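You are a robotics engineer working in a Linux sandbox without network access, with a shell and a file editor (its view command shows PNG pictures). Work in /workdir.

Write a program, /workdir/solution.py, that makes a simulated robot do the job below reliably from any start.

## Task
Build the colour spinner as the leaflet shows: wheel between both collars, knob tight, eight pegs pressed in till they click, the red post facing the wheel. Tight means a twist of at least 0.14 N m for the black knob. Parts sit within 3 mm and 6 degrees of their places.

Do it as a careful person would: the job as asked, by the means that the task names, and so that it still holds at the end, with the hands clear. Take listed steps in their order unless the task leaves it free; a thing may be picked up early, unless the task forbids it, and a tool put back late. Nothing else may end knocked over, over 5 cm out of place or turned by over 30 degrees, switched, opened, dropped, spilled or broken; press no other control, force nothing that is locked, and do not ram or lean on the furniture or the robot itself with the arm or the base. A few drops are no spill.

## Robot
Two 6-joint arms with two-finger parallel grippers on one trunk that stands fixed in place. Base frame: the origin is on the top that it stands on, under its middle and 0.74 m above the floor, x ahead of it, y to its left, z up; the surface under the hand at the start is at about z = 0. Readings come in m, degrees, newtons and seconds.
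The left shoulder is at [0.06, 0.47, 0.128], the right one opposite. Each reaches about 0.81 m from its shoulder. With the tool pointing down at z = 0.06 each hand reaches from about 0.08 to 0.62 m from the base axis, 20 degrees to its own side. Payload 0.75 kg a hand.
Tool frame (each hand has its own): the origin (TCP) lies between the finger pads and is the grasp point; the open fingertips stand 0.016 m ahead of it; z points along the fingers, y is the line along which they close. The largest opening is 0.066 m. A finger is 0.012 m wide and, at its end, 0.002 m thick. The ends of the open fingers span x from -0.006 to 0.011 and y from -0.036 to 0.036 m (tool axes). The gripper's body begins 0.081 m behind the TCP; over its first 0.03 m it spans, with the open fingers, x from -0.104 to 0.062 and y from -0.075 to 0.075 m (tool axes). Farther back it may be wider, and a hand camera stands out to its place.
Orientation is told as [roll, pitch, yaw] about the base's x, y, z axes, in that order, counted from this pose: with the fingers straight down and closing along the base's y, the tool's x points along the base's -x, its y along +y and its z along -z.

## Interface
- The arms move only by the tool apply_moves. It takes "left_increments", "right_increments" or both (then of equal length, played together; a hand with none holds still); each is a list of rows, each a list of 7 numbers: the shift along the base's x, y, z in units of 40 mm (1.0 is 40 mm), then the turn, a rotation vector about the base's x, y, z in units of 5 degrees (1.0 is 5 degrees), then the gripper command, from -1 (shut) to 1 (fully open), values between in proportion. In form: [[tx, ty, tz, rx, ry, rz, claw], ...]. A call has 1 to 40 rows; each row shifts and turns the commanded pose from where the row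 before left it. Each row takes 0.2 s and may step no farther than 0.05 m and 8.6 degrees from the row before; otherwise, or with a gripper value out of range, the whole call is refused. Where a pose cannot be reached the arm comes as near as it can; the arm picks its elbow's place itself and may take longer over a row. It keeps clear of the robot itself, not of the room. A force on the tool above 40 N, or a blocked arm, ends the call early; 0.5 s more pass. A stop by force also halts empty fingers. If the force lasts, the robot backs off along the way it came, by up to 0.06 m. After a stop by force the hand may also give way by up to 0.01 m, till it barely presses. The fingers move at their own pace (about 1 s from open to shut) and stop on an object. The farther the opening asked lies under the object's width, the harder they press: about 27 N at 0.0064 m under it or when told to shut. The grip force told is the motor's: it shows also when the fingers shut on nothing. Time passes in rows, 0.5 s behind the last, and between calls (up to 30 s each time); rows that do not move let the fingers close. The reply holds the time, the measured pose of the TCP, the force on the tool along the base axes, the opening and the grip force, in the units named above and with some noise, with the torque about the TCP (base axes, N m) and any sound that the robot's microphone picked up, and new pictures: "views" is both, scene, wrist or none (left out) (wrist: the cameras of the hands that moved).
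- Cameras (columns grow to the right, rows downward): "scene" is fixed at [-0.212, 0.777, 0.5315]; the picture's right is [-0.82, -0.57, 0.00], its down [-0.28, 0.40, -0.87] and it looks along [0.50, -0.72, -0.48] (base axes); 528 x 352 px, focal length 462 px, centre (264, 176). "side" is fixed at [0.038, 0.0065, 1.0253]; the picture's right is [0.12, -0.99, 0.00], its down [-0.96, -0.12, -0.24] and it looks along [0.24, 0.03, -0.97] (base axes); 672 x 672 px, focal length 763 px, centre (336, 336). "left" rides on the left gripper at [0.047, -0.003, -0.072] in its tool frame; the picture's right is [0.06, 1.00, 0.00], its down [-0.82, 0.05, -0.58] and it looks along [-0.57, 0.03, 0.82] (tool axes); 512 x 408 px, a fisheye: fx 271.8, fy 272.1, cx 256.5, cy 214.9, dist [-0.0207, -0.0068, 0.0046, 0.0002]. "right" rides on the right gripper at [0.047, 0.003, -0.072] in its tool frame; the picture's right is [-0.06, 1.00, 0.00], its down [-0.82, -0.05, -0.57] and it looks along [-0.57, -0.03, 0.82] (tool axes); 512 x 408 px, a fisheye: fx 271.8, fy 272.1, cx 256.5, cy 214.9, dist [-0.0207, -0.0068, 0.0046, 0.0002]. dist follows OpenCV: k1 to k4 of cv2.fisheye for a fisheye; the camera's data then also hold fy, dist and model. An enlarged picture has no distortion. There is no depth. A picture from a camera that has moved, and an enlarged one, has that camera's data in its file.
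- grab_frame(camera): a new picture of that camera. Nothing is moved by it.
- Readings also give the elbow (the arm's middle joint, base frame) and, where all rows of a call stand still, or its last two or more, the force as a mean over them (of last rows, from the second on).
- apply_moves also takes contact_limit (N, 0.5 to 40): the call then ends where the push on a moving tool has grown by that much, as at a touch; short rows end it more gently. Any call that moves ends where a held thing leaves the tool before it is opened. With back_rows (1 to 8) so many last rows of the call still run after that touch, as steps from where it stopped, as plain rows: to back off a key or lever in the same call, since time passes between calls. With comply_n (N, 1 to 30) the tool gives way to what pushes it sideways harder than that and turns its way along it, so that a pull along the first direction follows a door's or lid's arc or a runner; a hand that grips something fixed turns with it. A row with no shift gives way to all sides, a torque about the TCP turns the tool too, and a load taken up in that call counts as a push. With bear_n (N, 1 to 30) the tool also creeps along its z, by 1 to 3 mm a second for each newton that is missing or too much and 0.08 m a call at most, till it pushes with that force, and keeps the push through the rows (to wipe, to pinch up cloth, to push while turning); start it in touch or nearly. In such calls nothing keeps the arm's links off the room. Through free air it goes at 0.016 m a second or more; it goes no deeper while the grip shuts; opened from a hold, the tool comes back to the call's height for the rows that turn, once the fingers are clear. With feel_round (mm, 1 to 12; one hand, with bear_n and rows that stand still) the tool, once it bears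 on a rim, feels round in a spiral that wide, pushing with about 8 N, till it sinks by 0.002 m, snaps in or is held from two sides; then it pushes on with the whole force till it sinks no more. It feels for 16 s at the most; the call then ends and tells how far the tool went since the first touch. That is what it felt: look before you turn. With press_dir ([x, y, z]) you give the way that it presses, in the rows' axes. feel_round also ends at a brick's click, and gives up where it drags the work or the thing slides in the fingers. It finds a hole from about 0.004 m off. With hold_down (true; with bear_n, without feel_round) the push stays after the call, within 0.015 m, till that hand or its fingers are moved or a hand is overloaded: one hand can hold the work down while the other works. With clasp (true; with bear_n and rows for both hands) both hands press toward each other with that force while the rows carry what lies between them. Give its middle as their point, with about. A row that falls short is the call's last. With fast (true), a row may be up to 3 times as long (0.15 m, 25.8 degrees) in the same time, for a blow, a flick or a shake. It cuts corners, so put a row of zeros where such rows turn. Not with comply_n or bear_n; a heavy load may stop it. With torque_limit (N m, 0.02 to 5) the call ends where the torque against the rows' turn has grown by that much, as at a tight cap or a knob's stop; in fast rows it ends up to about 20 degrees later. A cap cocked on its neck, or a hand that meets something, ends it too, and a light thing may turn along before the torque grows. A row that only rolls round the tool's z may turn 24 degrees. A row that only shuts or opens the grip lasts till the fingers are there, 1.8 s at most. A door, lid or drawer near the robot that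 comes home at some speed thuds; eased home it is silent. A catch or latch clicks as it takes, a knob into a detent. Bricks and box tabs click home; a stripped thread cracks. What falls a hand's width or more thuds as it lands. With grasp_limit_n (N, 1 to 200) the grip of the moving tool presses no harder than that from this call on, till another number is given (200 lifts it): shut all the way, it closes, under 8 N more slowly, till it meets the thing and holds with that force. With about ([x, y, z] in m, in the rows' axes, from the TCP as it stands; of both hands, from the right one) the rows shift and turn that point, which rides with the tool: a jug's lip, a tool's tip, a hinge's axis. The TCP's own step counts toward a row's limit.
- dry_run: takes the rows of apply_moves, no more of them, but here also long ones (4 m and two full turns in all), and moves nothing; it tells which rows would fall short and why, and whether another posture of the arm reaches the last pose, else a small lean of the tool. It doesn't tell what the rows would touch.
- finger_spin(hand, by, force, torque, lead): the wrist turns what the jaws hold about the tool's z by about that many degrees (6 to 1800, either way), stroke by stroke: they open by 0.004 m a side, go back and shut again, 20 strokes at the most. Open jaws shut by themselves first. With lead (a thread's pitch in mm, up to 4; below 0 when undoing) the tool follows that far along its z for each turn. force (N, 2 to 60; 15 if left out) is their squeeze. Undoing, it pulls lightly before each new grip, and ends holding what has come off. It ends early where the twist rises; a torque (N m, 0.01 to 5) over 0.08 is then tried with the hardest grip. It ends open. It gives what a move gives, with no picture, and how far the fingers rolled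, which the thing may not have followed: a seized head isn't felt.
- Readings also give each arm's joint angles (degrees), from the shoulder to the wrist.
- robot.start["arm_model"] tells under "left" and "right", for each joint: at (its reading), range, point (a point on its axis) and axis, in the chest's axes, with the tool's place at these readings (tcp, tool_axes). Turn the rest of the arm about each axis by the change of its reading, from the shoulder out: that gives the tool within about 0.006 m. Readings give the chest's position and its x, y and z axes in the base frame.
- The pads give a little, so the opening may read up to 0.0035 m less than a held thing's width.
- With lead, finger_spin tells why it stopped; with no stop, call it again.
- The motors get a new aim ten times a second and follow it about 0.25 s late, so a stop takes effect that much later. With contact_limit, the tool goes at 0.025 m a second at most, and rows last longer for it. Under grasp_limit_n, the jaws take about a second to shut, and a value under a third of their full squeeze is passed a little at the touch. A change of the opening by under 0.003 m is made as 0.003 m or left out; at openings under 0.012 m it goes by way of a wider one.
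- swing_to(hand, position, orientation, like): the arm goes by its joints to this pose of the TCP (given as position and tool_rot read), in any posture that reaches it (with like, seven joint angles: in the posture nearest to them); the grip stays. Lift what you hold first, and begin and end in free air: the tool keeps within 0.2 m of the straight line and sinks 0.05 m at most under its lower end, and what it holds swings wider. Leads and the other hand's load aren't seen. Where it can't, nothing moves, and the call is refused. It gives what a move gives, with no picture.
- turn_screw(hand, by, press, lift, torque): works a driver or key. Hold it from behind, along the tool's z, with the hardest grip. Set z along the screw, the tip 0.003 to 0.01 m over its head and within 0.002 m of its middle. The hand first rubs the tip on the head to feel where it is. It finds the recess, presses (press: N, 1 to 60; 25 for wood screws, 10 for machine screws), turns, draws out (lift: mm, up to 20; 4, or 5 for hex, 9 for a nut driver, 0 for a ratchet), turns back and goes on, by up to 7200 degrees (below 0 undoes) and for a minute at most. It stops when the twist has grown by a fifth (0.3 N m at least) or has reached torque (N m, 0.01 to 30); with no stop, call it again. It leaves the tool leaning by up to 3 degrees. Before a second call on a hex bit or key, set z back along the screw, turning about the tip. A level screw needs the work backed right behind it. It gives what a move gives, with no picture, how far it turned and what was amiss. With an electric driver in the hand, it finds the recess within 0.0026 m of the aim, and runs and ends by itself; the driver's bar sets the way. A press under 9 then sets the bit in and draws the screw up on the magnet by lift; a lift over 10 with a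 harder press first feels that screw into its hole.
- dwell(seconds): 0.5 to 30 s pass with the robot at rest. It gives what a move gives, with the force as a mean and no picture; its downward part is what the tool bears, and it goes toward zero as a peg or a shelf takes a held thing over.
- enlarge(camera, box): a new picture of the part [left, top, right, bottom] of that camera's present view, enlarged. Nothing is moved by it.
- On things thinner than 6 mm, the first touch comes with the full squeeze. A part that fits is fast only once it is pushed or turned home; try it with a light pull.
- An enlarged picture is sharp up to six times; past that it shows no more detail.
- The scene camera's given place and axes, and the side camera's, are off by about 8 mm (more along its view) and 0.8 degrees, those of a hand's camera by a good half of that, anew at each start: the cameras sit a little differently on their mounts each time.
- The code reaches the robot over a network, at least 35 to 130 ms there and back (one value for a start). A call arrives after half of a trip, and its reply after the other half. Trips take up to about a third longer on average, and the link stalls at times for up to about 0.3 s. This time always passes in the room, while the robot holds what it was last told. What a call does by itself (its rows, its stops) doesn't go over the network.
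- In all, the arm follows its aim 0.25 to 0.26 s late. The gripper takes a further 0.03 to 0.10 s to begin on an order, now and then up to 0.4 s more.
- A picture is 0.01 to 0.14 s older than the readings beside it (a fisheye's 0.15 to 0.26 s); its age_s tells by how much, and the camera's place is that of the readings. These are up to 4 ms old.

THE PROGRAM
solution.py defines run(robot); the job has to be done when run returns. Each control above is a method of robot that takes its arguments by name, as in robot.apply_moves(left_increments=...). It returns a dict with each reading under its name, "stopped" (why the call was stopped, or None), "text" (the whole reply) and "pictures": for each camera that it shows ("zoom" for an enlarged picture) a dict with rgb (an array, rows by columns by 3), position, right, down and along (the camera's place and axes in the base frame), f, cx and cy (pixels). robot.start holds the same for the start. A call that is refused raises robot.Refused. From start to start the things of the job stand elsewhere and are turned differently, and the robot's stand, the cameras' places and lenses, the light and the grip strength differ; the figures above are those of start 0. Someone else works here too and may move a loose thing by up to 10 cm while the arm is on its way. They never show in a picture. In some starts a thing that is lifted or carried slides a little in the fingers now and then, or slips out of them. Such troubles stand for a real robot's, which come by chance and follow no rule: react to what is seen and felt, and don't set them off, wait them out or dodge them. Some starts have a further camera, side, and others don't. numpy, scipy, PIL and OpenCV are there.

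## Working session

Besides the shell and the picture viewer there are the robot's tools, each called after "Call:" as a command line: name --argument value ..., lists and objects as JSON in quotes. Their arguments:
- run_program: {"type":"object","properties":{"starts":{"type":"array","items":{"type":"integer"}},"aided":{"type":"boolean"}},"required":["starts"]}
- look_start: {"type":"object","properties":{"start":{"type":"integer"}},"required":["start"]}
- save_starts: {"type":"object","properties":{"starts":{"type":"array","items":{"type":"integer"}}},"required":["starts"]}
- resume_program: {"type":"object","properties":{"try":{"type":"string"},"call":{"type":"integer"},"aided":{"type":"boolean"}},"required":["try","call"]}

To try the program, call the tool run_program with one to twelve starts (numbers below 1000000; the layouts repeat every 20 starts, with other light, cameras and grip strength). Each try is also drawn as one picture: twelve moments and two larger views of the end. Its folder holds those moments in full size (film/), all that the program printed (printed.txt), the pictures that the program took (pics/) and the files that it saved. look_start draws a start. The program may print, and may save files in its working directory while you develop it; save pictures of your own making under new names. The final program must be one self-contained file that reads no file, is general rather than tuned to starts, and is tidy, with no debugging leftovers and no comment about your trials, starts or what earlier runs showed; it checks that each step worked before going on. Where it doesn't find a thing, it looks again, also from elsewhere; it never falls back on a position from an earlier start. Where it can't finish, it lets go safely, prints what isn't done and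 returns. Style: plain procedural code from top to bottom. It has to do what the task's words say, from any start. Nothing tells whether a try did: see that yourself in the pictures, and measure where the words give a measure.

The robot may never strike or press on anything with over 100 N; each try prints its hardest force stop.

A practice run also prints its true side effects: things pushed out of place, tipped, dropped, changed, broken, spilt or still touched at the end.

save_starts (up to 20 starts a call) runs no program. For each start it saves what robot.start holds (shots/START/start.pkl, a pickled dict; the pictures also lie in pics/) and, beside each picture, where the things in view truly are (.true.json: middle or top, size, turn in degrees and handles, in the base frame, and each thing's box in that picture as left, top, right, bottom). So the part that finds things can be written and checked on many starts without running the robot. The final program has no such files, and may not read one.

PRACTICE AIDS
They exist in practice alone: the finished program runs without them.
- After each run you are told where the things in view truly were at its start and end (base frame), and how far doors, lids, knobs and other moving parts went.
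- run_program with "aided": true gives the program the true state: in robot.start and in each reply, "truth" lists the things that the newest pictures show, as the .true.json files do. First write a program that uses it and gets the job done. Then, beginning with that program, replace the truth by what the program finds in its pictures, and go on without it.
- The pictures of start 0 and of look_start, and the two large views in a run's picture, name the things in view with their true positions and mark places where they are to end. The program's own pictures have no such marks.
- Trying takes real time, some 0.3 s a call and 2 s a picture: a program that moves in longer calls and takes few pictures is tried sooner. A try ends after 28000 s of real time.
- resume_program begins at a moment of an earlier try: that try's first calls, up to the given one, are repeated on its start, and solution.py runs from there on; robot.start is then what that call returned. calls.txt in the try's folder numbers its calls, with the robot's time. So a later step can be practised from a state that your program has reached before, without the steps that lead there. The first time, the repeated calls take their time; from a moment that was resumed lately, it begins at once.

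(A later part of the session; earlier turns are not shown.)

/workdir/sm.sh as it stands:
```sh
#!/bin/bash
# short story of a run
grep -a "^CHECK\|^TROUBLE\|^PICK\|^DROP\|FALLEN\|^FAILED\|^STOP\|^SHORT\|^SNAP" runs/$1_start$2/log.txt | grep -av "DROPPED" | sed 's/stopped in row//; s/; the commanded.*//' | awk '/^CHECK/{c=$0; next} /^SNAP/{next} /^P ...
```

Call:
run_program --starts '[140,141,142,145,147,150,152,157]' --aided true

```text
start 140: the program ran to its end; ended at 1252 s after 472 calls; force stops 0; side effects: none; picture: runs/029_start140/film.png
truly, at the start (base frame, m): spindle base middle [0.295, 0.139, 0.046], turned -93.0 degrees; brass collar middle [0.34, -0.103, 0.02], turned -90.0 degrees; colour wheel middle [0.321, 0.407, 0.022], turned -99.0 degrees; brass collar middle [0.34, -0.157, 0.02], turned -90.0 degrees; red marker post middle [0.358, -0.046, 0.045], turned 180.0 degrees; black knob middle [0.352, -0.219, 0.028], turned -45.0 degrees; white peg middle [0.28, -0.065, 0.02], turned -90.0 degrees; white peg middle [0.28, -0.11, 0.02], turned -90.0 degrees; white peg middle [0.28, -0.156, 0.02], turned -90.0 degrees; white peg middle [0.28, -0.2, 0.02], turned -90.0 degrees; white peg middle [0.232, -0.066, 0.02], turned -90.0 degrees; white peg middle [0.232, -0.111, 0.02], turned -90.0 degrees; white peg middle [0.232, -0.156, 0.02], turned -90.0 degrees; white peg middle [0.232, -0.201, 0.02], turned -90.0 degrees; peg board middle [0.29, -0.133, 0.007], turned -90.0 degrees; colour spinner leaflet middle [0.586, 0.203, 0.133], turned -84.0 degrees
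truly, at the end (base frame, m): spindle base middle [0.294, 0.141, 0.046], turned -92.0 degrees; brass collar middle [0.294, 0.155, 0.074], turned -115.0 degrees; colour wheel middle [0.294, 0.155, 0.052], turned 154.0 degrees; brass collar middle [0.295, 0.156, 0.03], turned -167.0 degrees; red marker post middle [0.291, 0.065, 0.049], turned -92.0 degrees; black knob middle [0.294, 0.156, 0.095], turned 42.0 degrees; white peg middle [0.264, 0.093, 0.052], turned -86.0 degrees; white peg middle [0.357, 0.125, 0.052], turned 4.0 degrees; white peg middle [0.324, 0.217, 0.052], turned 123.0 degrees; white peg middle [0.232, 0.185, 0.052], turned -131.0 degrees; white peg middle [0.317, 0.09, 0.052], turned -19.0 degrees; white peg middle [0.359, 0.178, 0.052], turned 62.0 degrees; white peg middle [0.272, 0.22, 0.052], turned 169.0 degrees; white peg middle [0.229, 0.132, 0.052], turned -127.0 degrees; wheel tray middle [0.321, 0.407, 0.007], turned -99.0 degrees; peg board middle [0.294, -0.135, 0.007], turned -91.0 degrees

start 141: the program ran to its end; ended at 1495 s after 568 calls; force stops 0; side effects: none; picture: runs/029_start141/film.png
truly, at the start (base frame, m): spindle base middle [0.249, 0.131, 0.046], turned 11.0 degrees; brass collar middle [0.334, -0.102, 0.02], turned -89.0 degrees; colour wheel middle [0.322, 0.41, 0.022], turned 125.0 degrees; brass collar middle [0.335, -0.156, 0.02], turned -89.0 degrees; red marker post middle [0.351, -0.045, 0.045], turned -179.0 degrees; black knob middle [0.335, -0.214, 0.028], turned -89.0 degrees; white peg middle [0.274, -0.065, 0.02], turned -89.0 degrees; white peg middle [0.274, -0.11, 0.02], turned -89.0 degrees; white peg middle [0.275, -0.155, 0.02], turned -89.0 degrees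; white peg middle [0.275, -0.2, 0.02], turned -89.0 degrees; white peg middle [0.226, -0.066, 0.02], turned -89.0 degrees; white peg middle [0.226, -0.111, 0.02], turned -89.0 degrees; white peg middle [0.227, -0.156, 0.02], turned -89.0 degrees; white peg middle [0.227, -0.201, 0.02], turned -89.0 degrees; peg board middle [0.285, -0.133, 0.007], turned -89.0 degrees; colour spinner leaflet middle [0.589, 0.077, 0.133], turned -86.0 degrees
truly, at the end (base frame, m): spindle base middle [0.249, 0.132, 0.046], turned 11.0 degrees; brass collar middle [0.234, 0.129, 0.074], turned -143.0 degrees; colour wheel middle [0.234, 0.129, 0.052], turned 21.0 degrees; brass collar middle [0.234, 0.129, 0.03], turned -14.0 degrees; red marker post middle [0.322, 0.147, 0.049], turned 11.0 degrees; black knob middle [0.234, 0.129, 0.095], turned 71.0 degrees; white peg middle [0.259, 0.065, 0.052], turned -25.0 degrees; white peg middle [0.297, 0.101, 0.052], turned 21.0 degrees; white peg middle [0.262, 0.192, 0.052], turned 127.0 degrees; white peg middle [0.171, 0.157, 0.052], turned -161.0 degrees; white peg middle [0.206, 0.067, 0.052], turned -169.0 degrees; white peg middle [0.298, 0.154, 0.052], turned 64.0 degrees; white peg middle [0.209, 0.194, 0.052], turned 171.0 degrees; white peg middle [0.17, 0.105, 0.052], turned -99.0 degrees; wheel tray middle [0.315, 0.405, 0.007], turned -90.0 degrees; peg board middle [0.283, -0.136, 0.007], turned -89.0 degrees

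start 142: the program ran to its end; ended at 1758 s after 672 calls; force stops 0; side effects: none; picture: runs/029_start142/film.png
truly, at the start (base frame, m): spindle base middle [0.321, 0.132, 0.046], turned -157.0 degrees; brass collar middle [0.34, -0.103, 0.02], turned -90.0 degrees; colour wheel middle [0.29, 0.415, 0.022], turned -91.0 degrees; brass collar middle [0.352, -0.144, 0.02], turned 34.0 degrees; red marker post middle [0.358, -0.046, 0.045], turned -180.0 degrees; black knob middle [0.34, -0.215, 0.028], turned -90.0 degrees; white peg middle [0.28, -0.065, 0.02], turned -90.0 degrees; white peg middle [0.28, -0.11, 0.02], turned -90.0 degrees; white peg middle [0.28, -0.155, 0.02], turned -90.0 degrees; white peg middle [0.28, -0.2, 0.02], turned -90.0 degrees; white peg middle [0.232, -0.065, 0.02], turned -90.0 degrees; white peg middle [0.232, -0.11, 0.02], turned -90.0 degrees; white peg middle [0.232, -0.155, 0.02], turned -90.0 degrees; white peg middle [0.232, -0.2, 0.02], turned -90.0 degrees; peg board middle [0.29, -0.133, 0.007], turned -90.0 degrees; colour spinner leaflet middle [0.595, 0.092, 0.133], turned -93.0 degrees
truly, at the end (base frame, m): spindle base middle [0.321, 0.132, 0.046], turned -157.0 degrees; brass collar middle [0.335, 0.138, 0.074], turned 65.0 degrees; colour wheel middle [0.335, 0.138, 0.052], turned -160.0 degrees; brass collar middle [0.335, 0.138, 0.03], turned 13.0 degrees; red marker post middle [0.251, 0.103, 0.049], turned -157.0 degrees; black knob middle [0.341, -0.215, 0.028], turned -89.0 degrees; white peg middle [0.359, 0.074, 0.052], turned -104.0 degrees; white peg middle [0.398, 0.109, 0.052], turned 32.0 degrees; white peg middle [0.364, 0.201, 0.052], turned 140.0 degrees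; white peg middle [0.273, 0.168, 0.052], turned -117.0 degrees; white peg middle [0.306, 0.076, 0.052], turned -116.0 degrees; white peg middle [0.4, 0.162, 0.052], turned 79.0 degrees; white peg middle [0.312, 0.203, 0.052], turned -176.0 degrees; white peg middle [0.27, 0.115, 0.052], turned -70.0 degrees; wheel tray middle [0.29, 0.415, 0.007], turned -91.0 degrees; peg board middle [0.29, -0.133, 0.007], turned -89.0 degrees
FAILED the knob

start 145: the program ran to its end; ended at 1252 s after 450 calls; force stops 0; side effects: none; picture: runs/029_start145/film.png
truly, at the start (base frame, m): spindle base middle [0.277, 0.11, 0.046], turned 175.0 degrees; brass collar middle [0.294, -0.105, 0.02], turned -95.0 degrees; colour wheel middle [0.27, 0.413, 0.022], turned -99.0 degrees; brass collar middle [0.289, -0.158, 0.02], turned -95.0 degrees; red marker post middle [0.316, -0.049, 0.045], turned 175.0 degrees; black knob middle [0.284, -0.216, 0.028], turned -95.0 degrees; white peg middle [0.237, -0.062, 0.02], turned -95.0 degrees; white peg middle [0.233, -0.107, 0.02], turned -95.0 degrees; white peg middle [0.229, -0.152, 0.02], turned -95.0 degrees; white peg middle [0.225, -0.196, 0.02], turned -95.0 degrees; white peg middle [0.189, -0.058, 0.02], turned -95.0 degrees; white peg middle [0.185, -0.103, 0.02], turned -95.0 degrees; white peg middle [0.182, -0.147, 0.02], turned -95.0 degrees; white peg middle [0.178, -0.192, 0.02], turned -95.0 degrees; colour spinner leaflet middle [0.535, 0.103, 0.133], turned -86.0 degrees; peg board middle [0.241, -0.13, 0.007], turned -95.0 degrees
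truly, at the end (base frame, m): spindle base middle [0.277, 0.11, 0.046], turned 175.0 degrees; brass collar middle [0.293, 0.108, 0.074], turned -101.0 degrees; colour wheel middle [0.293, 0.108, 0.052], turned 154.0 degrees; brass collar middle [0.293, 0.108, 0.03], turned -71.0 degrees; red marker post middle [0.202, 0.117, 0.049], turned 174.0 degrees; black knob middle [0.292, 0.109, 0.095], turned 105.0 degrees; white peg middle [0.315, 0.043, 0.052], turned 51.0 degrees; white peg middle [0.355, 0.078, 0.052], turned -3.0 degrees; white peg middle [0.323, 0.17, 0.052], turned 87.0 degrees; white peg middle [0.231, 0.139, 0.052], turned 177.0 degrees; white peg middle [0.221, -0.007, 0.006], turned -136.0 degrees; white peg middle [0.358, 0.13, 0.052], turned 43.0 degrees; white peg middle [0.271, 0.174, 0.052], turned 133.0 degrees; white peg middle [0.227, 0.086, 0.052], turned -168.0 degrees; wheel tray middle [0.27, 0.413, 0.007], turned -99.0 degrees; peg board middle [0.243, -0.132, 0.007], turned -95.0 degrees
FAILED peg 8

start 147: the program ran to its end; ended at 1550 s after 637 calls; force stops 0; side effects: none; picture: runs/029_start147/film.png
truly, at the start (base frame, m): spindle base middle [0.271, 0.132, 0.046], turned -87.0 degrees; brass collar middle [0.33, -0.099, 0.02], turned -86.0 degrees; colour wheel middle [0.311, 0.392, 0.022], turned -104.0 degrees; brass collar middle [0.334, -0.152, 0.02], turned -86.0 degrees; red marker post middle [0.344, -0.04, 0.045], turned -176.0 degrees; black knob middle [0.338, -0.21, 0.028], turned -86.0 degrees; white peg middle [0.268, -0.065, 0.02], turned -86.0 degrees; white peg middle [0.271, -0.11, 0.02], turned -86.0 degrees; white peg middle [0.274, -0.155, 0.02], turned -86.0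 degrees; white peg middle [0.277, -0.2, 0.02], turned -86.0 degrees; white peg middle [0.22, -0.068, 0.02], turned -86.0 degrees; white peg middle [0.223, -0.113, 0.02], turned -86.0 degrees; white peg middle [0.226, -0.158, 0.02], turned -86.0 degrees; white peg middle [0.229, -0.203, 0.02], turned -86.0 degrees; peg board middle [0.282, -0.132, 0.007], turned -86.0 degrees; colour spinner leaflet middle [0.586, 0.134, 0.133], turned -81.0 degrees
truly, at the end (base frame, m): spindle base middle [0.27, 0.133, 0.046], turned -87.0 degrees; brass collar middle [0.27, 0.148, 0.074], turned 166.0 degrees; colour wheel middle [0.27, 0.148, 0.052], turned 144.0 degrees; brass collar middle [0.27, 0.148, 0.03], turned 110.0 degrees; red marker post middle [0.37, -0.04, 0.018], turned 91.0 degrees; black knob middle [0.269, 0.148, 0.095], turned -27.0 degrees; white peg middle [0.281, 0.08, 0.052], turned -37.0 degrees; white peg middle [0.325, 0.107, 0.052], turned 12.0 degrees; white peg middle [0.31, 0.204, 0.052], turned 83.0 degrees; white peg middle [0.213, 0.188, 0.052], turned 180.0 degrees; white peg middle [0.229, 0.092, 0.052], turned 144.0 degrees; white peg middle [0.338, 0.159, 0.052], turned 57.0 degrees; white peg middle [0.259, 0.216, 0.052], turned 148.0 degrees; white peg middle [0.201, 0.137, 0.052], turned -168.0 degrees; wheel tray middle [0.311, 0.392, 0.007], turned -104.0 degrees; peg board middle [0.281, -0.133, 0.007], turned -86.0 degrees
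FAILED the red post

start 150: the program ran to its end; ended at 1335 s after 514 calls; force stops 0; side effects: none; picture: runs/029_start150/film.png
truly, at the start (base frame, m): spindle base middle [0.264, 0.026, 0.046], turned -93.0 degrees; brass collar middle [0.34, -0.203, 0.02], turned -90.0 degrees; colour wheel middle [0.305, 0.306, 0.022], turned -95.0 degrees; brass collar middle [0.34, -0.257, 0.02], turned -90.0 degrees; red marker post middle [0.358, -0.146, 0.045], turned -180.0 degrees; black knob middle [0.34, -0.315, 0.028], turned -90.0 degrees; white peg middle [0.28, -0.165, 0.02], turned -90.0 degrees; white peg middle [0.28, -0.21, 0.02], turned -90.0 degrees; white peg middle [0.28, -0.255, 0.02], turned -90.0 degrees; white peg middle [0.28, -0.3, 0.02], turned -90.0 degrees; white peg middle [0.232, -0.165, 0.02], turned -90.0 degrees; white peg middle [0.232, -0.21, 0.02], turned -90.0 degrees; white peg middle [0.232, -0.255, 0.02], turned -90.0 degrees; white peg middle [0.232, -0.3, 0.02], turned -90.0 degrees; red t-shirt middle [0.344, 0.576, 0.05], its own corners (two of the hem, then the upper outer ends) [[0.301, 0.478, 0.006], [0.319, 0.51, 0.005], [0.384, 0.48, 0.034], [0.369, 0.48, 0.008]], the middle of its top edge [0.366, 0.635, 0.083], 12% lying open; washing basket middle [0.35, 0.58, 0.043], turned -180.0 degrees
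truly, at the end (base frame, m): spindle base middle [0.264, 0.026, 0.046], turned -93.0 degrees; brass collar middle [0.265, 0.042, 0.074], turned -101.0 degrees; colour wheel middle [0.265, 0.042, 0.052], turned -157.0 degrees; brass collar middle [0.265, 0.042, 0.03], turned 26.0 degrees; red marker post middle [0.26, -0.049, 0.049], turned -92.0 degrees; black knob middle [0.265, 0.041, 0.095], turned -51.0 degrees; white peg middle [0.239, -0.022, 0.052], turned -67.0 degrees; white peg middle [0.329, 0.015, 0.052], turned 22.0 degrees; white peg middle [0.291, 0.105, 0.052], turned 112.0 degrees; white peg middle [0.238, 0.105, 0.052], turned 172.0 degrees; white peg middle [0.292, -0.022, 0.052], turned 117.0 degrees; white peg middle [0.328, 0.068, 0.052], turned 51.0 degrees; white peg middle [0.201, 0.068, 0.052], turned -159.0 degrees; white peg middle [0.201, 0.015, 0.052], turned 3.0 degrees; wheel tray middle [0.305, 0.306, 0.007], turned -95.0 degrees; peg board middle [0.29, -0.236, 0.007], turned -90.0 degrees

start 152: the program ran to its end; ended at 1093 s after 422 calls; force stops 0; side effects: none; picture: runs/029_start152/film.png
truly, at the start (base frame, m): spindle base middle [0.302, 0.142, 0.046], turned -88.0 degrees; brass collar middle [0.336, -0.109, 0.02], turned -92.0 degrees; colour wheel middle [0.331, 0.412, 0.022], turned -69.0 degrees; brass collar middle [0.333, -0.163, 0.02], turned -92.0 degrees; red marker post middle [0.355, -0.052, 0.045], turned 178.0 degrees; black knob middle [0.335, -0.239, 0.028], turned 105.0 degrees; white peg middle [0.277, -0.069, 0.02], turned -92.0 degrees; white peg middle [0.275, -0.114, 0.02], turned -92.0 degrees; white peg middle [0.273, -0.159, 0.02], turned -92.0 degrees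; white peg middle [0.272, -0.204, 0.02], turned -92.0 degrees; white peg middle [0.229, -0.067, 0.02], turned -92.0 degrees; white peg middle [0.227, -0.112, 0.02], turned -92.0 degrees; white peg middle [0.225, -0.157, 0.02], turned -92.0 degrees; white peg middle [0.224, -0.202, 0.02], turned -92.0 degrees; peg board middle [0.284, -0.137, 0.007], turned -92.0 degrees; colour spinner leaflet middle [0.594, 0.166, 0.133], turned -88.0 degrees
truly, at the end (base frame, m): spindle base middle [0.303, 0.145, 0.046], turned -89.0 degrees; brass collar middle [0.303, 0.16, 0.074], turned 160.0 degrees; colour wheel middle [0.303, 0.16, 0.052], turned -147.0 degrees; brass collar middle [0.303, 0.16, 0.03], turned -150.0 degrees; red marker post middle [0.309, 0.002, 0.038], turned 92.0 degrees; black knob middle [0.288, -0.133, 0.028], turned -136.0 degrees; white peg middle [0.34, 0.102, 0.052], turned -68.0 degrees; white peg middle [0.37, 0.145, 0.052], turned 137.0 degrees; white peg middle [0.318, 0.228, 0.052], turned 91.0 degrees; white peg middle [0.236, 0.175, 0.052], turned 149.0 degrees; white peg middle [0.288, 0.093, 0.052], turned -14.0 degrees; white peg middle [0.361, 0.198, 0.052], turned -1.0 degrees; white peg middle [0.266, 0.218, 0.052], turned 118.0 degrees; white peg middle [0.245, 0.123, 0.052], turned -151.0 degrees; wheel tray middle [0.331, 0.412, 0.007], turned -69.0 degrees; peg board middle [0.283, -0.137, 0.007], turned -92.0 degrees
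FAILED the knob
FAILED the red post

start 157: the program ran to its end; ended at 1382 s after 504 calls; force stops 0; side effects: none; picture: runs/029_start157/film.png
truly, at the start (base frame, m): spindle base middle [0.289, 0.134, 0.046], turned 72.0 degrees; brass collar middle [0.328, -0.103, 0.02], turned -89.0 degrees; colour wheel middle [0.319, 0.412, 0.022], turned -102.0 degrees; brass collar middle [0.329, -0.157, 0.02], turned -89.0 degrees; red marker post middle [0.345, -0.046, 0.045], turned -179.0 degrees; black knob middle [0.33, -0.215, 0.028], turned -89.0 degrees; white peg middle [0.268, -0.066, 0.02], turned -89.0 degrees; white peg middle [0.268, -0.111, 0.02], turned -89.0 degrees; white peg middle [0.269, -0.156, 0.02], turned -89.0 degrees; white peg middle [0.269, -0.201, 0.02], turned -89.0 degrees; white peg middle [0.22, -0.067, 0.02], turned -89.0 degrees; white peg middle [0.22, -0.112, 0.02], turned -89.0 degrees; white peg middle [0.221, -0.157, 0.02], turned -89.0 degrees; white peg middle [0.221, -0.202, 0.02], turned -89.0 degrees; peg board middle [0.279, -0.134, 0.007], turned -89.0 degrees; colour spinner leaflet middle [0.583, 0.11, 0.133], turned -88.0 degrees
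truly, at the end (base frame, m): spindle base middle [0.289, 0.134, 0.046], turned 72.0 degrees; brass collar middle [0.284, 0.12, 0.074], turned -158.0 degrees; colour wheel middle [0.284, 0.12, 0.052], turned 157.0 degrees; brass collar middle [0.284, 0.12, 0.03], turned -66.0 degrees; red marker post middle [0.284, -0.02, 0.026], turned -20.0 degrees; black knob middle [0.26, 0.146, 0.06], turned -82.0 degrees; white peg middle [0.093, 0.05, 0.007], turned -9.0 degrees; white peg middle [0.348, 0.093, 0.052], turned 7.0 degrees; white peg middle [0.312, 0.184, 0.052], turned 94.0 degrees; white peg middle [0.221, 0.148, 0.052], turned -158.0 degrees; white peg middle [0.31, 0.056, 0.052], turned -54.0 degrees; white peg middle [0.348, 0.146, 0.052], turned 52.0 degrees; white peg middle [0.259, 0.185, 0.052], turned 141.0 degrees; white peg middle [0.22, 0.095, 0.052], turned -147.0 degrees; wheel tray middle [0.319, 0.412, 0.007], turned -102.0 degrees; peg board middle [0.278, -0.136, 0.007], turned -89.0 degrees
FAILED the knob
FAILED peg 8
FAILED the red post
```

```bash
cd /workdir; for s in 140 141 142 145 147 150 152 157; do echo "=== $s"; ./sm.sh 029 $s | grep -av "FALLEN brass collar.* 180$" | sed 's/ merit/ m/; s/ \[.*1\.*\]$//' | cut -c1-100; done | head -230
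```

```text
=== 140
CHECK 1 call 11
PICK collar right lean 35 spin 0 yaw -0 m 0.75 
DROP collar [0.3254, -0.0544, 0.1372] heard: thud
TROUBLE the right arm was stopped
PICK collar right lean 35 spin 345 yaw -15 m 0.75 
CHECK 2 call 40
PICK wheel left lean 0.0 spin 0 yaw -8 m 0.99 
DROP wheel [0.3097, 0.2657, 0.1508] 
TROUBLE the left arm was stopped
PICK wheel left lean 0.0 spin 0 yaw -17 m 0.94  [0.  0.1 1. ]
CHECK 3 call 74
PICK collar right lean 35 spin 15 yaw 15 m 0.78 
DROP collar [0.3303, -0.051, 0.1365] heard: thud
TROUBLE the right arm was stopped
PICK collar right lean 35 spin 15 yaw 15 m 0.78 
CHECK 4 call 103
PICK knob right lean 20 spin 30 yaw 23 m 0.90 relay
PICK knob left lean 0.0 spin 270 yaw -90 m 0.94 
DROP knob [0.2825, 0.1225, 0.1402] 
TROUBLE the left arm was stopped
PICK knob left lean 0.0 spin 270 yaw -90 m 0.94 
STOP  12 (left hand): the torque grew by the amount asked
CHECK 11 call 351
PICK peg right lean 20 spin 60 yaw 60 m 0.98 
DROP peg [0.2695, 0.0811, 0.1514] 
TROUBLE the right arm was stopped
   FALLEN white peg [0.259, -0.012, 0.007] 101.0 91
PICK peg right lean None spin 180 yaw -260 m 0.43 relay [-1.  -0.2  0. ]
DROP peg [0.2733, -0.0794, 0.1412] 
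TROUBLE the right arm was stopped
   FALLEN white peg [0.276, -0.094, 0.021] -14.0 91
PICK peg right lean 70 spin 0 yaw -102 m 0.43 relay [-0.2 -1.   0. ]
DROP peg [0.2855, -0.1242, 0.1415] heard: thud
TROUBLE the right arm was stopped
   FALLEN white peg [0.256, -0.077, 0.021] -158.0 91
PICK peg right lean -45 spin 180 yaw -259 m -0.06  [ 0.2 -1.   0. ]
SHORT clock: 1100.1
TROUBLE the right arm fell short
   FALLEN red marker post [0.371, -0.047, 0.04] 180.0 18
CHECK 13 call 446
PICK post right lean 20 spin 0 yaw 0 m 0.91  [ 0.3 -0.   0.9]
CHECK 14 call 467
=== 141
CHECK 1 call 11
PICK collar right lean 25 spin 90 yaw 90 m 0.82 
DROP collar [0.2459, 0.0969, 0.1376] heard: thud
TROUBLE the right arm was stopped
PICK collar left lean 15 spin 300 yaw -60 m 0.99 
DROP collar [0.2303, 0.1272, 0.1383] 
TROUBLE the left arm was stopped
PICK collar right lean 25 spin 60 yaw 60 m 0.95 
CHECK 4 call 91
PICK knob right lean 25 spin 345 yaw 2 m 0.80 relay
TROUBLE the knob is not where it was
PICK knob right lean 25 spin 345 yaw 2 m 0.81 relay
TROUBLE the knob is not where it was
PICK knob right lean 25 spin 345 yaw 2 m 0.81 relay
PICK knob left lean 0.0 spin 225 yaw -117 m 0.92 
STOP  12 (left hand): the torque grew by the amount asked
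CHECK 11 call 370
PICK peg right lean 15 spin 75 yaw 75 m 0.96 
DROP peg [0.2281, -0.0708, 0.1474] 
TROUBLE the right arm was stopped
   FALLEN white peg [0.237, -0.067, 0.021] -86.0 91
PICK peg right lean 80 spin 0 yaw 4 m 0.51 relay [1.  0.1 0. ]
STOP  6 (right hand): the held thing left the tool
TROUBLE the right arm was stopped
   FALLEN white peg [0.234, -0.068, 0.02] -86.0 91
PICK peg right lean 80 spin 0 yaw 4 m 0.51 relay [1.  0.1 0. ]
PICK peg right lean 20 spin 60 yaw 60 m 0.97 
CHECK 12 call 426
PICK peg right lean 45 spin 0 yaw 0 m 0.49  [1. 0. 0.]
DROP peg [0.299, -0.1318, 0.1369] 
TROUBLE the right arm was stopped
   FALLEN red marker post [0.36, -0.048, 0.04] -179.0 18
   FALLEN white peg [0.261, -0.154, 0.021] -90.0 91
PICK peg right lean 65 spin 0 yaw -178 m 0.50 relay [-1. -0.  0.]
PICK peg right lean 45 spin 0 yaw -5 m 0.48  [ 1.  -0.1  0. ]
CHECK 13 call 489
PICK post left lean 45 spin 0 yaw 2 m 0.46  [0.3 0.  0.9]
DROP post [0.3497, 0.0091, 0.1883] heard: thud
TROUBLE the left arm was stopped
   FALLEN red marker post [0.418, -0.059, 0.007] 176.0 90
PICK post right lean -45 spin 90 yaw 86 m 0.38 relay [-0.1 -1.   0. ]
PICK post right lean 10 spin 0 yaw -269 m 0.61 relay [0.3 0.  0.9]
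PICK post left lean 15 spin 0 yaw -88 m 0.77 
=== 142
CHECK 1 call 11
PICK collar right lean 35 spin 165 yaw -195 m 0.73 
DROP collar [0.3517, -0.0824, 0.1406] heard: thud
TROUBLE the right arm was stopped
PICK collar right lean 35 spin 150 yaw -210 m 0.73 
CHECK 2 call 39
PICK wheel left lean 0.0 spin 345 yaw -16 m 0.99 
DROP wheel [0.2906, 0.4105, 0.1517] 
TROUBLE the left arm was stopped
PICK wheel left lean 0.0 spin 345 yaw -12 m 0.99 
CHECK 3 call 72
PICK collar right lean 35 spin 120 yaw -240 m 0.74 
DROP collar [0.3399, -0.0201, 0.1425] heard: thud
TROUBLE the right arm was stopped
PICK collar right lean 35 spin 105 yaw -255 m 0.75 
STOP  6 (right hand): the held thing left the tool
TROUBLE the right arm was stopped
   FALLEN brass collar [0.301, -0.047, 0.025] 53.0 90
PICK collar right lean None spin 165 yaw 55 m 0.61 relay [-0.8  0.6  0. ]
PICK collar right lean -45 spin 180 yaw -1 m 0.34  [-1.  0.  0.]
PICK collar right lean -45 spin 180 yaw -1 m 0.36  [-1.  0.  0.]
PICK collar right lean -45 spin 180 yaw -2 m 0.37  [-1.  0.  0.]
TROUBLE the collar cannot be brought to its place
   FALLEN brass collar [0.322, -0.139, 0.025] -90.0 90
PICK collar right lean -45 spin 180 yaw -2 m 0.36  [-1.  0.  0.]
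PICK collar right lean -45 spin 180 yaw -1 m 0.36  [-1.  0.  0.]
PICK collar right lean -45 spin 180 yaw -2 m 0.36  [-1.  0.  0.]
PICK collar right lean -45 spin 180 yaw -1 m 0.35  [-1.  0.  0.]
TROUBLE the collar cannot be brought to its place
   FALLEN brass collar [0.324, -0.139, 0.025] -90.0 90
PICK collar right lean 60 spin 0 yaw -181 m 0.50 relay [-1.  0.  0.]
PICK collar right lean 45 spin 0 yaw -60 m 0.31  [ 0.5 -0.9  0. ]
CHECK 4 call 238
PICK knob right lean 20 spin 345 yaw 3 m 0.85 relay
TROUBLE the knob is not where it was
PICK knob right lean 20 spin 345 yaw 1 m 0.85 relay
TROUBLE the knob is not where it was
PICK knob right lean 20 spin 345 yaw 2 m 0.85 relay
TROUBLE the knob is not where it was
PICK knob right lean 20 spin 345 yaw 1 m 0.85 relay
TROUBLE the knob is not where it was
PICK knob right lean 20 spin 345 yaw 3 m 0.86 relay
TROUBLE the knob is not where it was
PICK knob right lean 20 spin 345 yaw 3 m 0.86 relay
TROUBLE the knob is not where it was
PICK knob right lean 20 spin 345 yaw 1 m 0.85 relay
TROUBLE the knob is not where it was
PICK knob right lean 20 spin 345 yaw 2 m 0.85 relay
TROUBLE the knob is not where it was
FAILED the knob
CHECK 11 call 488
PICK peg right lean 20 spin 45 yaw 45 m 0.91 
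DROP peg [0.2783, 0.0449, 0.1479] heard: thud
TROUBLE the right arm was stopped
   FALLEN white peg [0.269, 0.03, 0.031] -159.0 91
PICK peg right lean 95 spin 0 yaw -253 m 0.51 relay [-0.3  1.   0. ]
DROP peg [0.2957, -0.1195, 0.1377] heard: thud
TROUBLE the right arm was stopped
   FALLEN white peg [0.142, -0.222, 0.007] -54.0 91
PICK peg right lean 20 spin 45 yaw 45 m 0.94 
DROP peg [0.2912, 0.0393, 0.1477] heard: thud
TROUBLE the right arm was stopped
   FALLEN white peg [0.316, -0.01, 0.007] 121.0 91
PICK peg right lean 90 spin 345 yaw 25 m 0.00 relay [0.9 0.4 0. ]
PICK peg right lean 45 spin 0 yaw -2 m 0.47  [ 1. -0.  0.]
CHECK 13 call 614
PICK post left lean 30 spin 0 yaw -0 m 0.82 relay
DROP post [0.3348, -0.0449, 0.1877] 
TROUBLE the left arm was stopped
   FALLEN red marker post [0.367, -0.049, 0.04] -179.0 19
PICK post right lean 10 spin 0 yaw -1 m 0.78 relay [ 0.3 -0.1  0.9]
PICK post left lean 15 spin 0 yaw -89 m 0.82 
=== 145
CHECK 3 call 45
PICK collar right lean 25 spin 15 yaw 15 m 0.83 
DROP collar [0.295, 0.0985, 0.143] 
TROUBLE the right arm was stopped
PICK collar right lean 25 spin 60 yaw 60 m 0.98 
DROP collar [0.2958, 0.0975, 0.1173] 
TROUBLE the right arm was stopped
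CHECK 4 call 78
PICK knob right lean 10 spin 45 yaw 49 m 0.94 relay
DROP knob [0.2727, -0.1082, 0.1425] heard: thud
TROUBLE the right arm was stopped
PICK knob right lean 10 spin 330 yaw -28 m 0.86 relay
PICK knob left lean 0.0 spin 240 yaw -99 m 0.94 
STOP  13 (left hand): the torque grew by the amount asked
CHECK 11 call 322
PICK peg right lean 15 spin 75 yaw 75 m 0.98 
DROP peg [0.2663, 0.0386, 0.1477] heard: thud
TROUBLE the right arm was stopped
   FALLEN white peg [0.221, -0.007, 0.006] -136.0 91
PICK peg right lean 15 spin 60 yaw 60 m 0.99 
DROP peg [0.2643, 0.0384, 0.1512] 
TROUBLE the right arm was stopped
   FALLEN white peg [0.279, 0.036, 0.053] -123.0 91
PICK peg right lean None spin 195 yaw 56 m 0.51 relay [ 0.8 -0.6  0. ]
DROP peg [0.2769, -0.1518, 0.1403] heard: thud
TROUBLE the right arm was stopped
   FALLEN white peg [0.279, -0.143, 0.021] -92.0 91
PICK peg right lean 45 spin 0 yaw -2 m 0.09  [ 1. -0.  0.]
CHECK 12 call 386
TROUBLE no loose peg is to be found within reach
FAILED peg 8
CHECK 13 call 412
PICK post right lean 5 spin 0 yaw -5 m 0.78 relay
PICK post left lean -10 spin 0 yaw 85 m 0.78 
CHECK 14 call 445
=== 147
CHECK 0 call 0
TROUBLE the wheel is not to be found
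TROUBLE the wheel is not to be found
CHECK 1 call 37
PICK collar right lean 35 spin 195 yaw -165 m 0.76 
DROP collar [0.2994, 0.0099, 0.1362] 
TROUBLE the right arm was stopped
   FALLEN red marker post [0.354, -0.039, 0.04] -176.0 19
PICK collar right lean 30 spin 30 yaw 30 m 0.72 
DROP collar [0.2616, 0.1534, 0.1417] heard: thud
TROUBLE the right arm was stopped
   FALLEN red marker post [0.354, -0.039, 0.04] -176.0 18
PICK collar right lean 35 spin 90 yaw -270 m 0.92 
CHECK 4 call 126
PICK knob right lean 20 spin 60 yaw 81 m 0.88 relay
PICK knob left lean 0.0 spin 255 yaw -99 m 0.93 
DROP knob [0.2454, 0.1094, 0.1407] 
TROUBLE the left arm was stopped
PICK knob left lean 0.0 spin 255 yaw -103 m 0.93 
STOP  16 (left hand): the torque grew by the amount asked
CHECK 8 call 330
PICK peg right lean 15 spin 60 yaw 60 m 0.94 
TROUBLE the peg does not snap in
CHECK 11 call 487
PICK peg right lean 20 spin 90 yaw 90 m 0.94 
STOP  8 (right hand): the held thing left the tool
TROUBLE the right arm was stopped
   FALLEN red marker post [0.353, -0.04, 0.04] -176.0 18
   FALLEN white peg [0.222, -0.007, 0.007] 176.0 91
PICK peg right lean -80 spin 180 yaw 88 m 0.49 relay [-0. -1.  0.]
DROP peg [0.2244, 0.0014, 0.141] 
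TROUBLE the right arm was stopped
   FALLEN white peg [0.219, -0.001, 0.007] 3.0 91
```

```bash
cd /workdir && for s in 147 150 152 157; do echo "=== $s"; ./sm.sh 029 $s | grep -av "FALLEN brass collar.* 180$\|arm was stopped" | sed 's/ merit/ m/; s/ \[.*1\.*\]$//' | cut -c1-100 | uniq; done | tail -n +18 | head -150
```

```text
CHECK 8 call 330
PICK peg right lean 15 spin 60 yaw 60 m 0.94 
TROUBLE the peg does not snap in
CHECK 11 call 487
PICK peg right lean 20 spin 90 yaw 90 m 0.94 
STOP  8 (right hand): the held thing left the tool
   FALLEN red marker post [0.353, -0.04, 0.04] -176.0 18
   FALLEN white peg [0.222, -0.007, 0.007] 176.0 91
PICK peg right lean -80 spin 180 yaw 88 m 0.49 relay [-0. -1.  0.]
DROP peg [0.2244, 0.0014, 0.141] 
   FALLEN white peg [0.219, -0.001, 0.007] 3.0 91
PICK peg right lean -80 spin 180 yaw -268 m 0.52 relay [ 0. -1.  0.]
PICK peg right lean 20 spin 60 yaw 60 m 0.92 
CHECK 13 call 597
PICK post right lean 15 spin 0 yaw 4 m 0.91  [0.3 0.  0.9]
DROP post [0.3575, -0.0337, 0.1873] 
   FALLEN red marker post [0.37, -0.04, 0.018] 91.0 106
TROUBLE no loose post is to be found within reach
FAILED the red post
CHECK 14 call 633
=== 150
CHECK 1 call 13
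PICK collar right lean 10 spin 45 yaw 45 m 0.97 
DROP collar [0.258, 0.0489, 0.143] 
PICK collar right lean 20 spin 60 yaw 60 m 0.98 
DROP collar [0.2583, 0.0456, 0.1242] 
CHECK 4 call 77
PICK knob right lean 0.0 spin 15 yaw 24 m 0.55 
STOP  13 (right hand): the torque grew by the amount asked
CHECK 5 call 161
PICK peg right lean 20 spin 300 yaw -60 m 0.77 
TROUBLE the peg is not seen in the fingers
PICK peg right lean 20 spin 300 yaw -60 m 0.77 
CHECK 11 call 348
PICK peg right lean 10 spin 60 yaw 60 m 0.99 
DROP peg [0.2292, -0.0152, 0.1533] heard: thud
   FALLEN white peg [0.247, -0.074, 0.03] -61.0 91
PICK peg right lean 100 spin 0 yaw 27 m 0.36 relay [0.9 0.5 0. ]
DROP peg [0.2685, -0.1163, 0.1405] 
   FALLEN white peg [0.229, -0.131, 0.021] 90.0 91
PICK peg right lean 75 spin 0 yaw -179 m 0.40 relay [-1. -0.  0.]
PICK peg right lean 10 spin 45 yaw 45 m 0.98 
DROP peg [0.2755, -0.1652, 0.1513] 
   FALLEN white peg [0.316, -0.197, 0.021] -150.0 91
PICK peg right lean -45 spin 180 yaw -242 m -0.07  [ 0.5 -0.9  0. ]
CHECK 13 call 445
PICK post right lean 5 spin 0 yaw 2 m 0.92 
DROP post [0.2751, -0.0817, 0.194] heard: thud
   FALLEN red marker post [0.315, -0.084, 0.031] -180.0 90
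PICK post right lean 85 spin 90 yaw 90 m 0.57 relay [0. 1. 0.]
PICK post right lean -45 spin 270 yaw -240 m 0.59 relay [ 0.5 -0.9  0. ]
PICK post right lean 20 spin 0 yaw -88 m 0.54  [ 0.3 -0.   0.9]
=== 152
CHECK 1 call 11
PICK collar right lean 40 spin 180 yaw -180 m 0.74 
DROP collar [0.338, -0.1567, 0.1329] 
PICK collar right lean 40 spin 180 yaw -180 m 0.74 
CHECK 3 call 60
PICK collar right lean 40 spin 150 yaw -210 m 0.74 
DROP collar [0.3392, -0.1052, 0.1324] 
PICK collar right lean 40 spin 150 yaw -210 m 0.74 
CHECK 4 call 89
PICK knob right lean 25 spin 75 yaw -264 m 0.79 relay
DROP knob [0.3016, 0.0067, 0.1422] heard: thud
   FALLEN black knob [0.29, -0.132, 0.028] -138.0 180
TROUBLE no loose knob is to be found within reach
FAILED the knob
CHECK 11 call 267
PICK peg right lean 20 spin 90 yaw 90 m 0.88 
DROP peg [0.2433, 0.0023, 0.1485] 
   FALLEN black knob [0.289, -0.133, 0.028] -136.0 180
   FALLEN white peg [0.246, -0.092, 0.021] 98.0 91
PICK peg right lean 90 spin 0 yaw 3 m 0.52 relay [1.  0.1 0. ]
DROP peg [0.3261, -0.1653, 0.1394] heard: thud
   FALLEN white peg [0.172, -0.186, 0.007] 87.0 91
PICK peg right lean 20 spin 75 yaw 75 m 0.89 
DROP peg [0.2726, -0.0398, 0.1512] 
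   FALLEN black knob [0.288, -0.133, 0.028] -136.0 180
PICK peg right lean 20 spin 90 yaw 90 m 0.90 
CHECK 13 call 380
PICK post right lean 15 spin 0 yaw -2 m 0.86 
DROP post [0.3172, 0.0108, 0.1929] 
   FALLEN red marker post [0.309, 0.002, 0.038] 92.0 69
TROUBLE no loose post is to be found within reach
FAILED the red post
CHECK 14 call 418
=== 157
CHECK 4 call 61
PICK knob right lean 15 spin 30 yaw 48 m 0.92 relay
DROP knob [0.2993, -0.1062, 0.1401] heard: thud
   FALLEN black knob [0.342, -0.177, 0.028] -22.0 59
PICK knob right lean -40 spin 180 yaw -97 m 0.73 relay [0.1 0.9 0.5]
PICK knob left lean 0.0 spin 240 yaw -106 m 0.92 
TROUBLE the knob is not tight
   FALLEN black knob [0.25, 0.109, 0.06] -22.0 180
TROUBLE no loose knob is to be found within reach
FAILED the knob
CHECK 5 call 134
PICK peg right lean 10 spin 60 yaw 60 m 0.99 
TROUBLE the peg is not seen in the fingers
   FALLEN black knob [0.253, 0.105, 0.06] -11.0 180
PICK peg right lean 10 spin 60 yaw 60 m 0.98 
CHECK 8 call 257
PICK peg right lean 15 spin 60 yaw 60 m 0.98 
TROUBLE the peg is not seen in the fingers
   FALLEN black knob [0.312, 0.1, 0.06] 107.0 180
PICK peg right lean 15 spin 60 yaw 60 m 0.99 
CHECK 12 call 375
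PICK peg right lean 15 spin 60 yaw 60 m 0.99 
DROP peg [0.2599, 0.0571, 0.1463] 
   FALLEN black knob [0.26, 0.146, 0.06] -81.0 180
   FALLEN white peg [0.242, 0.061, 0.053] -117.0 91
PICK peg left lean -75 spin 180 yaw -27 m 0.35 relay [-0.9  0.5  0. ]
DROP peg [0.3355, 0.0384, 0.1377] 
   FALLEN white peg [0.116, 0.051, 0.007] -31.0 91
PICK peg left lean 80 spin 15 yaw 59 m -0.01 relay [0.5 0.9 0. ]
DROP peg [0.2077, 0.0442, 0.1385] heard: thud
   FALLEN white peg [0.093, 0.05, 0.007] -9.0 91
TROUBLE no loose peg is to be found within reach
FAILED peg 8
   FALLEN black knob [0.26, 0.146, 0.06] -82.0 180
CHECK 13 call 452
PICK post left lean 25 spin 0 yaw 2 m 0.60 
DROP post [0.3205, 0.0602, 0.1882] 
   FALLEN red marker post [0.284, -0.02, 0.026] -20.0 98
TROUBLE no loose post is to be found within reach
FAILED the red post
CHECK 14 call 500
```

```bash
cd /workdir && grep -av "^  move" runs/029_start142/log.txt | grep -a -A22 "^CHECK 4" | grep -av "spot peg" | cut -c1-170;  grep -a "refit knob" runs/029_start14[12]/log.txt | cut -c1-120 | head -24
```

```text
CHECK 4 call 238
SHOT 122 left
see wheel 1.00 288 [ 0.5 -0.  -0.1] [-0.   0.1  0. ] at [330.9 137.2  36.2] -36.6 err [-0.9  0.2 -0.5  1.9  1.1 -0.7]
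sectors [ 1.  -0.2 -0.1 -0.2  0.1 -0.1 -0.2 -0.2]
   seated knob [ 0.3 -0.1 -0.2] 0.00 0.06
SHOT 123 right
see board 0.80 198 [-0.1 -0.9 -0.1] [0.  0.  0.1] at [ 285.8 -133.3    0.5] -90.2 err [ 0.4  0.1 -0.5 -1.4  1.9  1.9]
   spot knob [ 335.4 -215.6   32.4] [0. 0. 1.] 18 0.73 col 0.96
   spot post [334.6 -47.3  52.5] [-0. -0.  1.] -0 0.86 col 1.00
PICK knob right lean 20 spin 345 yaw 3 merit 0.85 relay [0. 0. 1.]
SHOT 124 right
see board 0.81 39 [-0.5  0.3  0.1] [ 0.  -0.  -0.1] at [ 286.  -132.9    0.5] -90.3 err [ 0.4  0.1 -0.5 -1.5  1.9  1.9]
   refit knob [ 335.8 -215.4   14.2] [-0.  0.  1.] 0.84
SHOT 125 right
see board 0.67 32 [-0.1  0.2  0.1] [ 0.  -0.  -0.1] at [ 286.1 -132.8    0.5] -90.4 err [ 0.4  0.1 -0.4 -1.5  1.9  1.9]
runs/029_start141/log.txt:   refit knob [ 337.5 -211.8   13.5] [0. 0. 1.] 0.85
runs/029_start141/log.txt:   refit knob [ 337.2 -211.6   13.9] [0. 0. 1.] 0.51
runs/029_start141/log.txt:   refit knob [ 338.2 -210.1   13.5] [ 0. -0.  1.] 0.91
runs/029_start141/log.txt:   refit knob [ 338.2 -210.4   13.9] [ 0. -0.  1.] 0.53
runs/029_start141/log.txt:   refit knob [ 338.2 -210.5   13.4] [ 0. -0.  1.] 0.87
runs/029_start141/log.txt:   refit knob [ 338.4 -210.3   13.7] [ 0. -0.  1.] 0.63
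runs/029_start141/log.txt:   refit knob [199.9  89.6  45.8] [-0. -0.  1.] 0.92
runs/029_start141/log.txt:   refit knob [199.9  89.7  45.4] [-0. -0.  1.] 0.77
runs/029_start142/log.txt:   refit knob [ 335.8 -215.4   14.2] [-0.  0.  1.] 0.84
runs/029_start142/log.txt:   refit knob [ 335.9 -215.4   14.5] [-0.  0.  1.] 0.44
runs/029_start142/log.txt:   refit knob [ 336.1 -215.1   14. ] [-0.  0.  1.] 0.78
runs/029_start142/log.txt:   refit knob [ 336.  -215.2   14.2] [-0.  0.  1.] 0.49
runs/029_start142/log.txt:   refit knob [ 336.  -215.4   14. ] [-0.  0.  1.] 0.83
runs/029_start142/log.txt:   refit knob [ 335.8 -215.3   14.4] [-0.  0.  1.] 0.45
runs/029_start142/log.txt:   refit knob [ 336.2 -214.7   14. ] [-0.  0.  1.] 0.77
runs/029_start142/log.txt:   refit knob [ 336.1 -214.7   14.2] [-0.  0.  1.] 0.44
runs/029_start142/log.txt:   refit knob [ 336.1 -214.9   14.1] [-0.  0.  1.] 0.85
runs/029_start142/log.txt:   refit knob [ 335.9 -215.2   14.1] [-0.  0.  1.] 0.49
runs/029_start142/log.txt:   refit knob [ 335.7 -215.1   14.1] [-0.  0.  1.] 0.85
runs/029_start142/log.txt:   refit knob [ 336.1 -215.2   14.3] [-0.  0.  1.] 0.46
runs/029_start142/log.txt:   refit knob [ 336.  -215.3   14. ] [-0.  0.  1.] 0.82
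runs/029_start142/log.txt:   refit knob [ 336.1 -215.3   14.4] [-0.  0.  1.] 0.42
runs/029_start142/log.txt:   refit knob [ 336.8 -213.5   14.1] [-0.  0.  1.] 0.85
runs/029_start142/log.txt:   refit knob [ 336.8 -213.5   14.2] [-0.  0.  1.] 0.43
```

```bash
cd /workdir && cat show.py | head -20; python3 show.py 29 142 124,125,127 3; cp v/a.png v/b.png; grep -av "^  move" runs/029_start157/log.txt | grep -a -A75 "^DROP knob" | grep -av "spot peg\|^see\|sectors" | cut -c1-170 | head -60
```

```text
# show.py run start n1,n2,... [cols size last box]
from dev import *
run,st=sys.argv[1:3]; ns=[int(v) for v in sys.argv[3].split(',')]; a=sys.argv[4:]+['']*4
cols=int(a[0] or 3); size=int(a[1] or 660); last=int(a[2] or 1); box=[int(v) for v in a[3].split(',')] if a[3] else [0,0,512,408]
s=max(2,int(np.ceil(size/(box[2]-box[0])))); I=[]
for n in ns:
    sh=getshot(run,st,n)
    if last<0: sh['marks']=[]
    im=drawn(sh,s,max(last,0))[box[1]*s:box[3]*s,box[0]*s:box[2]*s].copy(); cv2.putText(im,str(n),(5,30),0,1,(0,255,255),2); I.append(im)
mont(I,'v/a.png',cols,size)
DROP knob [0.2993, -0.1062, 0.1401] heard: thud
STOP DROPPED heard: thud
TROUBLE the right arm was stopped
   FALLEN black knob [0.342, -0.177, 0.028] -22.0 59
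SHOT 44 left
   seated knob [ 0.2  0.1 -0.7] 0.00 0.00
SHOT 45 right
   spot knob [ 343.  -173.1   30.7] [0.1 0.9 0.5] 83 0.82 col 0.92
   spot post [326.2 -47.1  52.5] [-0. -0.  1.] 1 0.71 col 1.00
SHOT 46 right
   spot knob [ 343.3 -172.3   30.9] [0.2 0.8 0.5] 75 0.80 col 0.65
PICK knob right lean -40 spin 180 yaw -97 merit 0.73 relay [0.1 0.9 0.5]
SHOT 47 right
   refit knob [ 342.7 -188.1   22.6] [0.1 0.9 0.5] 0.88
SHOT 48 right
   refit knob [ 343.6 -188.    22.4] [0.  0.9 0.5] 0.69
   pick miss [ 0.2 -0.2 -0.6]
SHOT 49 right
   held knob 0.82 [ 0.3 -0.2 -0.1] [ 0.2 -1.   0.6] in tool [-7.7  0.8 28.7] world [ 343.2 -187.    52.5] [ 1.3 50. ]
   putting 0.59
SHOT 50 right
   held knob 0.85 [ 0.3 -0.   0.2] [ 0.  -1.4  0.6] in tool [-7.4  0.9 28.7] world [318.9 162.7 119.3] [-0.7 -1. ]
SHOT 51 right
   held knob 0.97 [ 0.2 -0.   0.1] [ 0.1 -0.3  0.5] in tool [-7.2  0.9 28.8] world [319.8 160.6  56.2] [-0.2  0. ]
   hover miss [ 1.1  0.7 -2.6]
SHOT 52 left
   spot knob [317.6 162.9  64.5] [0. 0. 1.] 14 0.90 col 0.79
PICK knob left lean 0.0 spin 240 yaw -106 merit 0.92  [0. 0. 1.]
SHOT 53 left
   refit knob [318.4 164.5  46.9] [-0. -0.  1.] 0.94
SHOT 54 left
   refit knob [318.6 164.5  46.9] [-0. -0.  1.] 0.83
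   pick miss [-0.   0.8 -0.7]
SHOT 55 left
   held knob 0.94 [-0.  -0.1 -1. ] [ 0.9 -0.4  0.5] in tool [-0.7  0.  22.3] world [319.5 164.8  75.8] [-0.3 -1. ]
   putting 0.99
SHOT 56 left
   held knob 0.83 [0.1 0.1 0.4] [-0.  -0.   0.4] in tool [-0.5  0.  21.9] world [285.8 121.6 119.9] [-0.1 -0. ]
SHOT 57 left
   held knob 0.97 [ 0.   0.  -0.2] [ 0.3 -0.2 -0.8] in tool [-0.5  0.  22.1] world [284.5 121.1  98.7] [ 0.1 -0.3]
   hover miss [-0.2 -0.3  0.5]
TROUBLE the knob is not tight
   FALLEN black knob [0.25, 0.109, 0.06] -22.0 180
SHOT 58 left
   seated knob [0.1 0.5 1.3] 0.00 0.04
SHOT 59 left
   spot post [328.  -44.4  52.5] [-0. -0.  1.] 0 0.76 col 0.73
SHOT 60 left
SHOT 61 right
```

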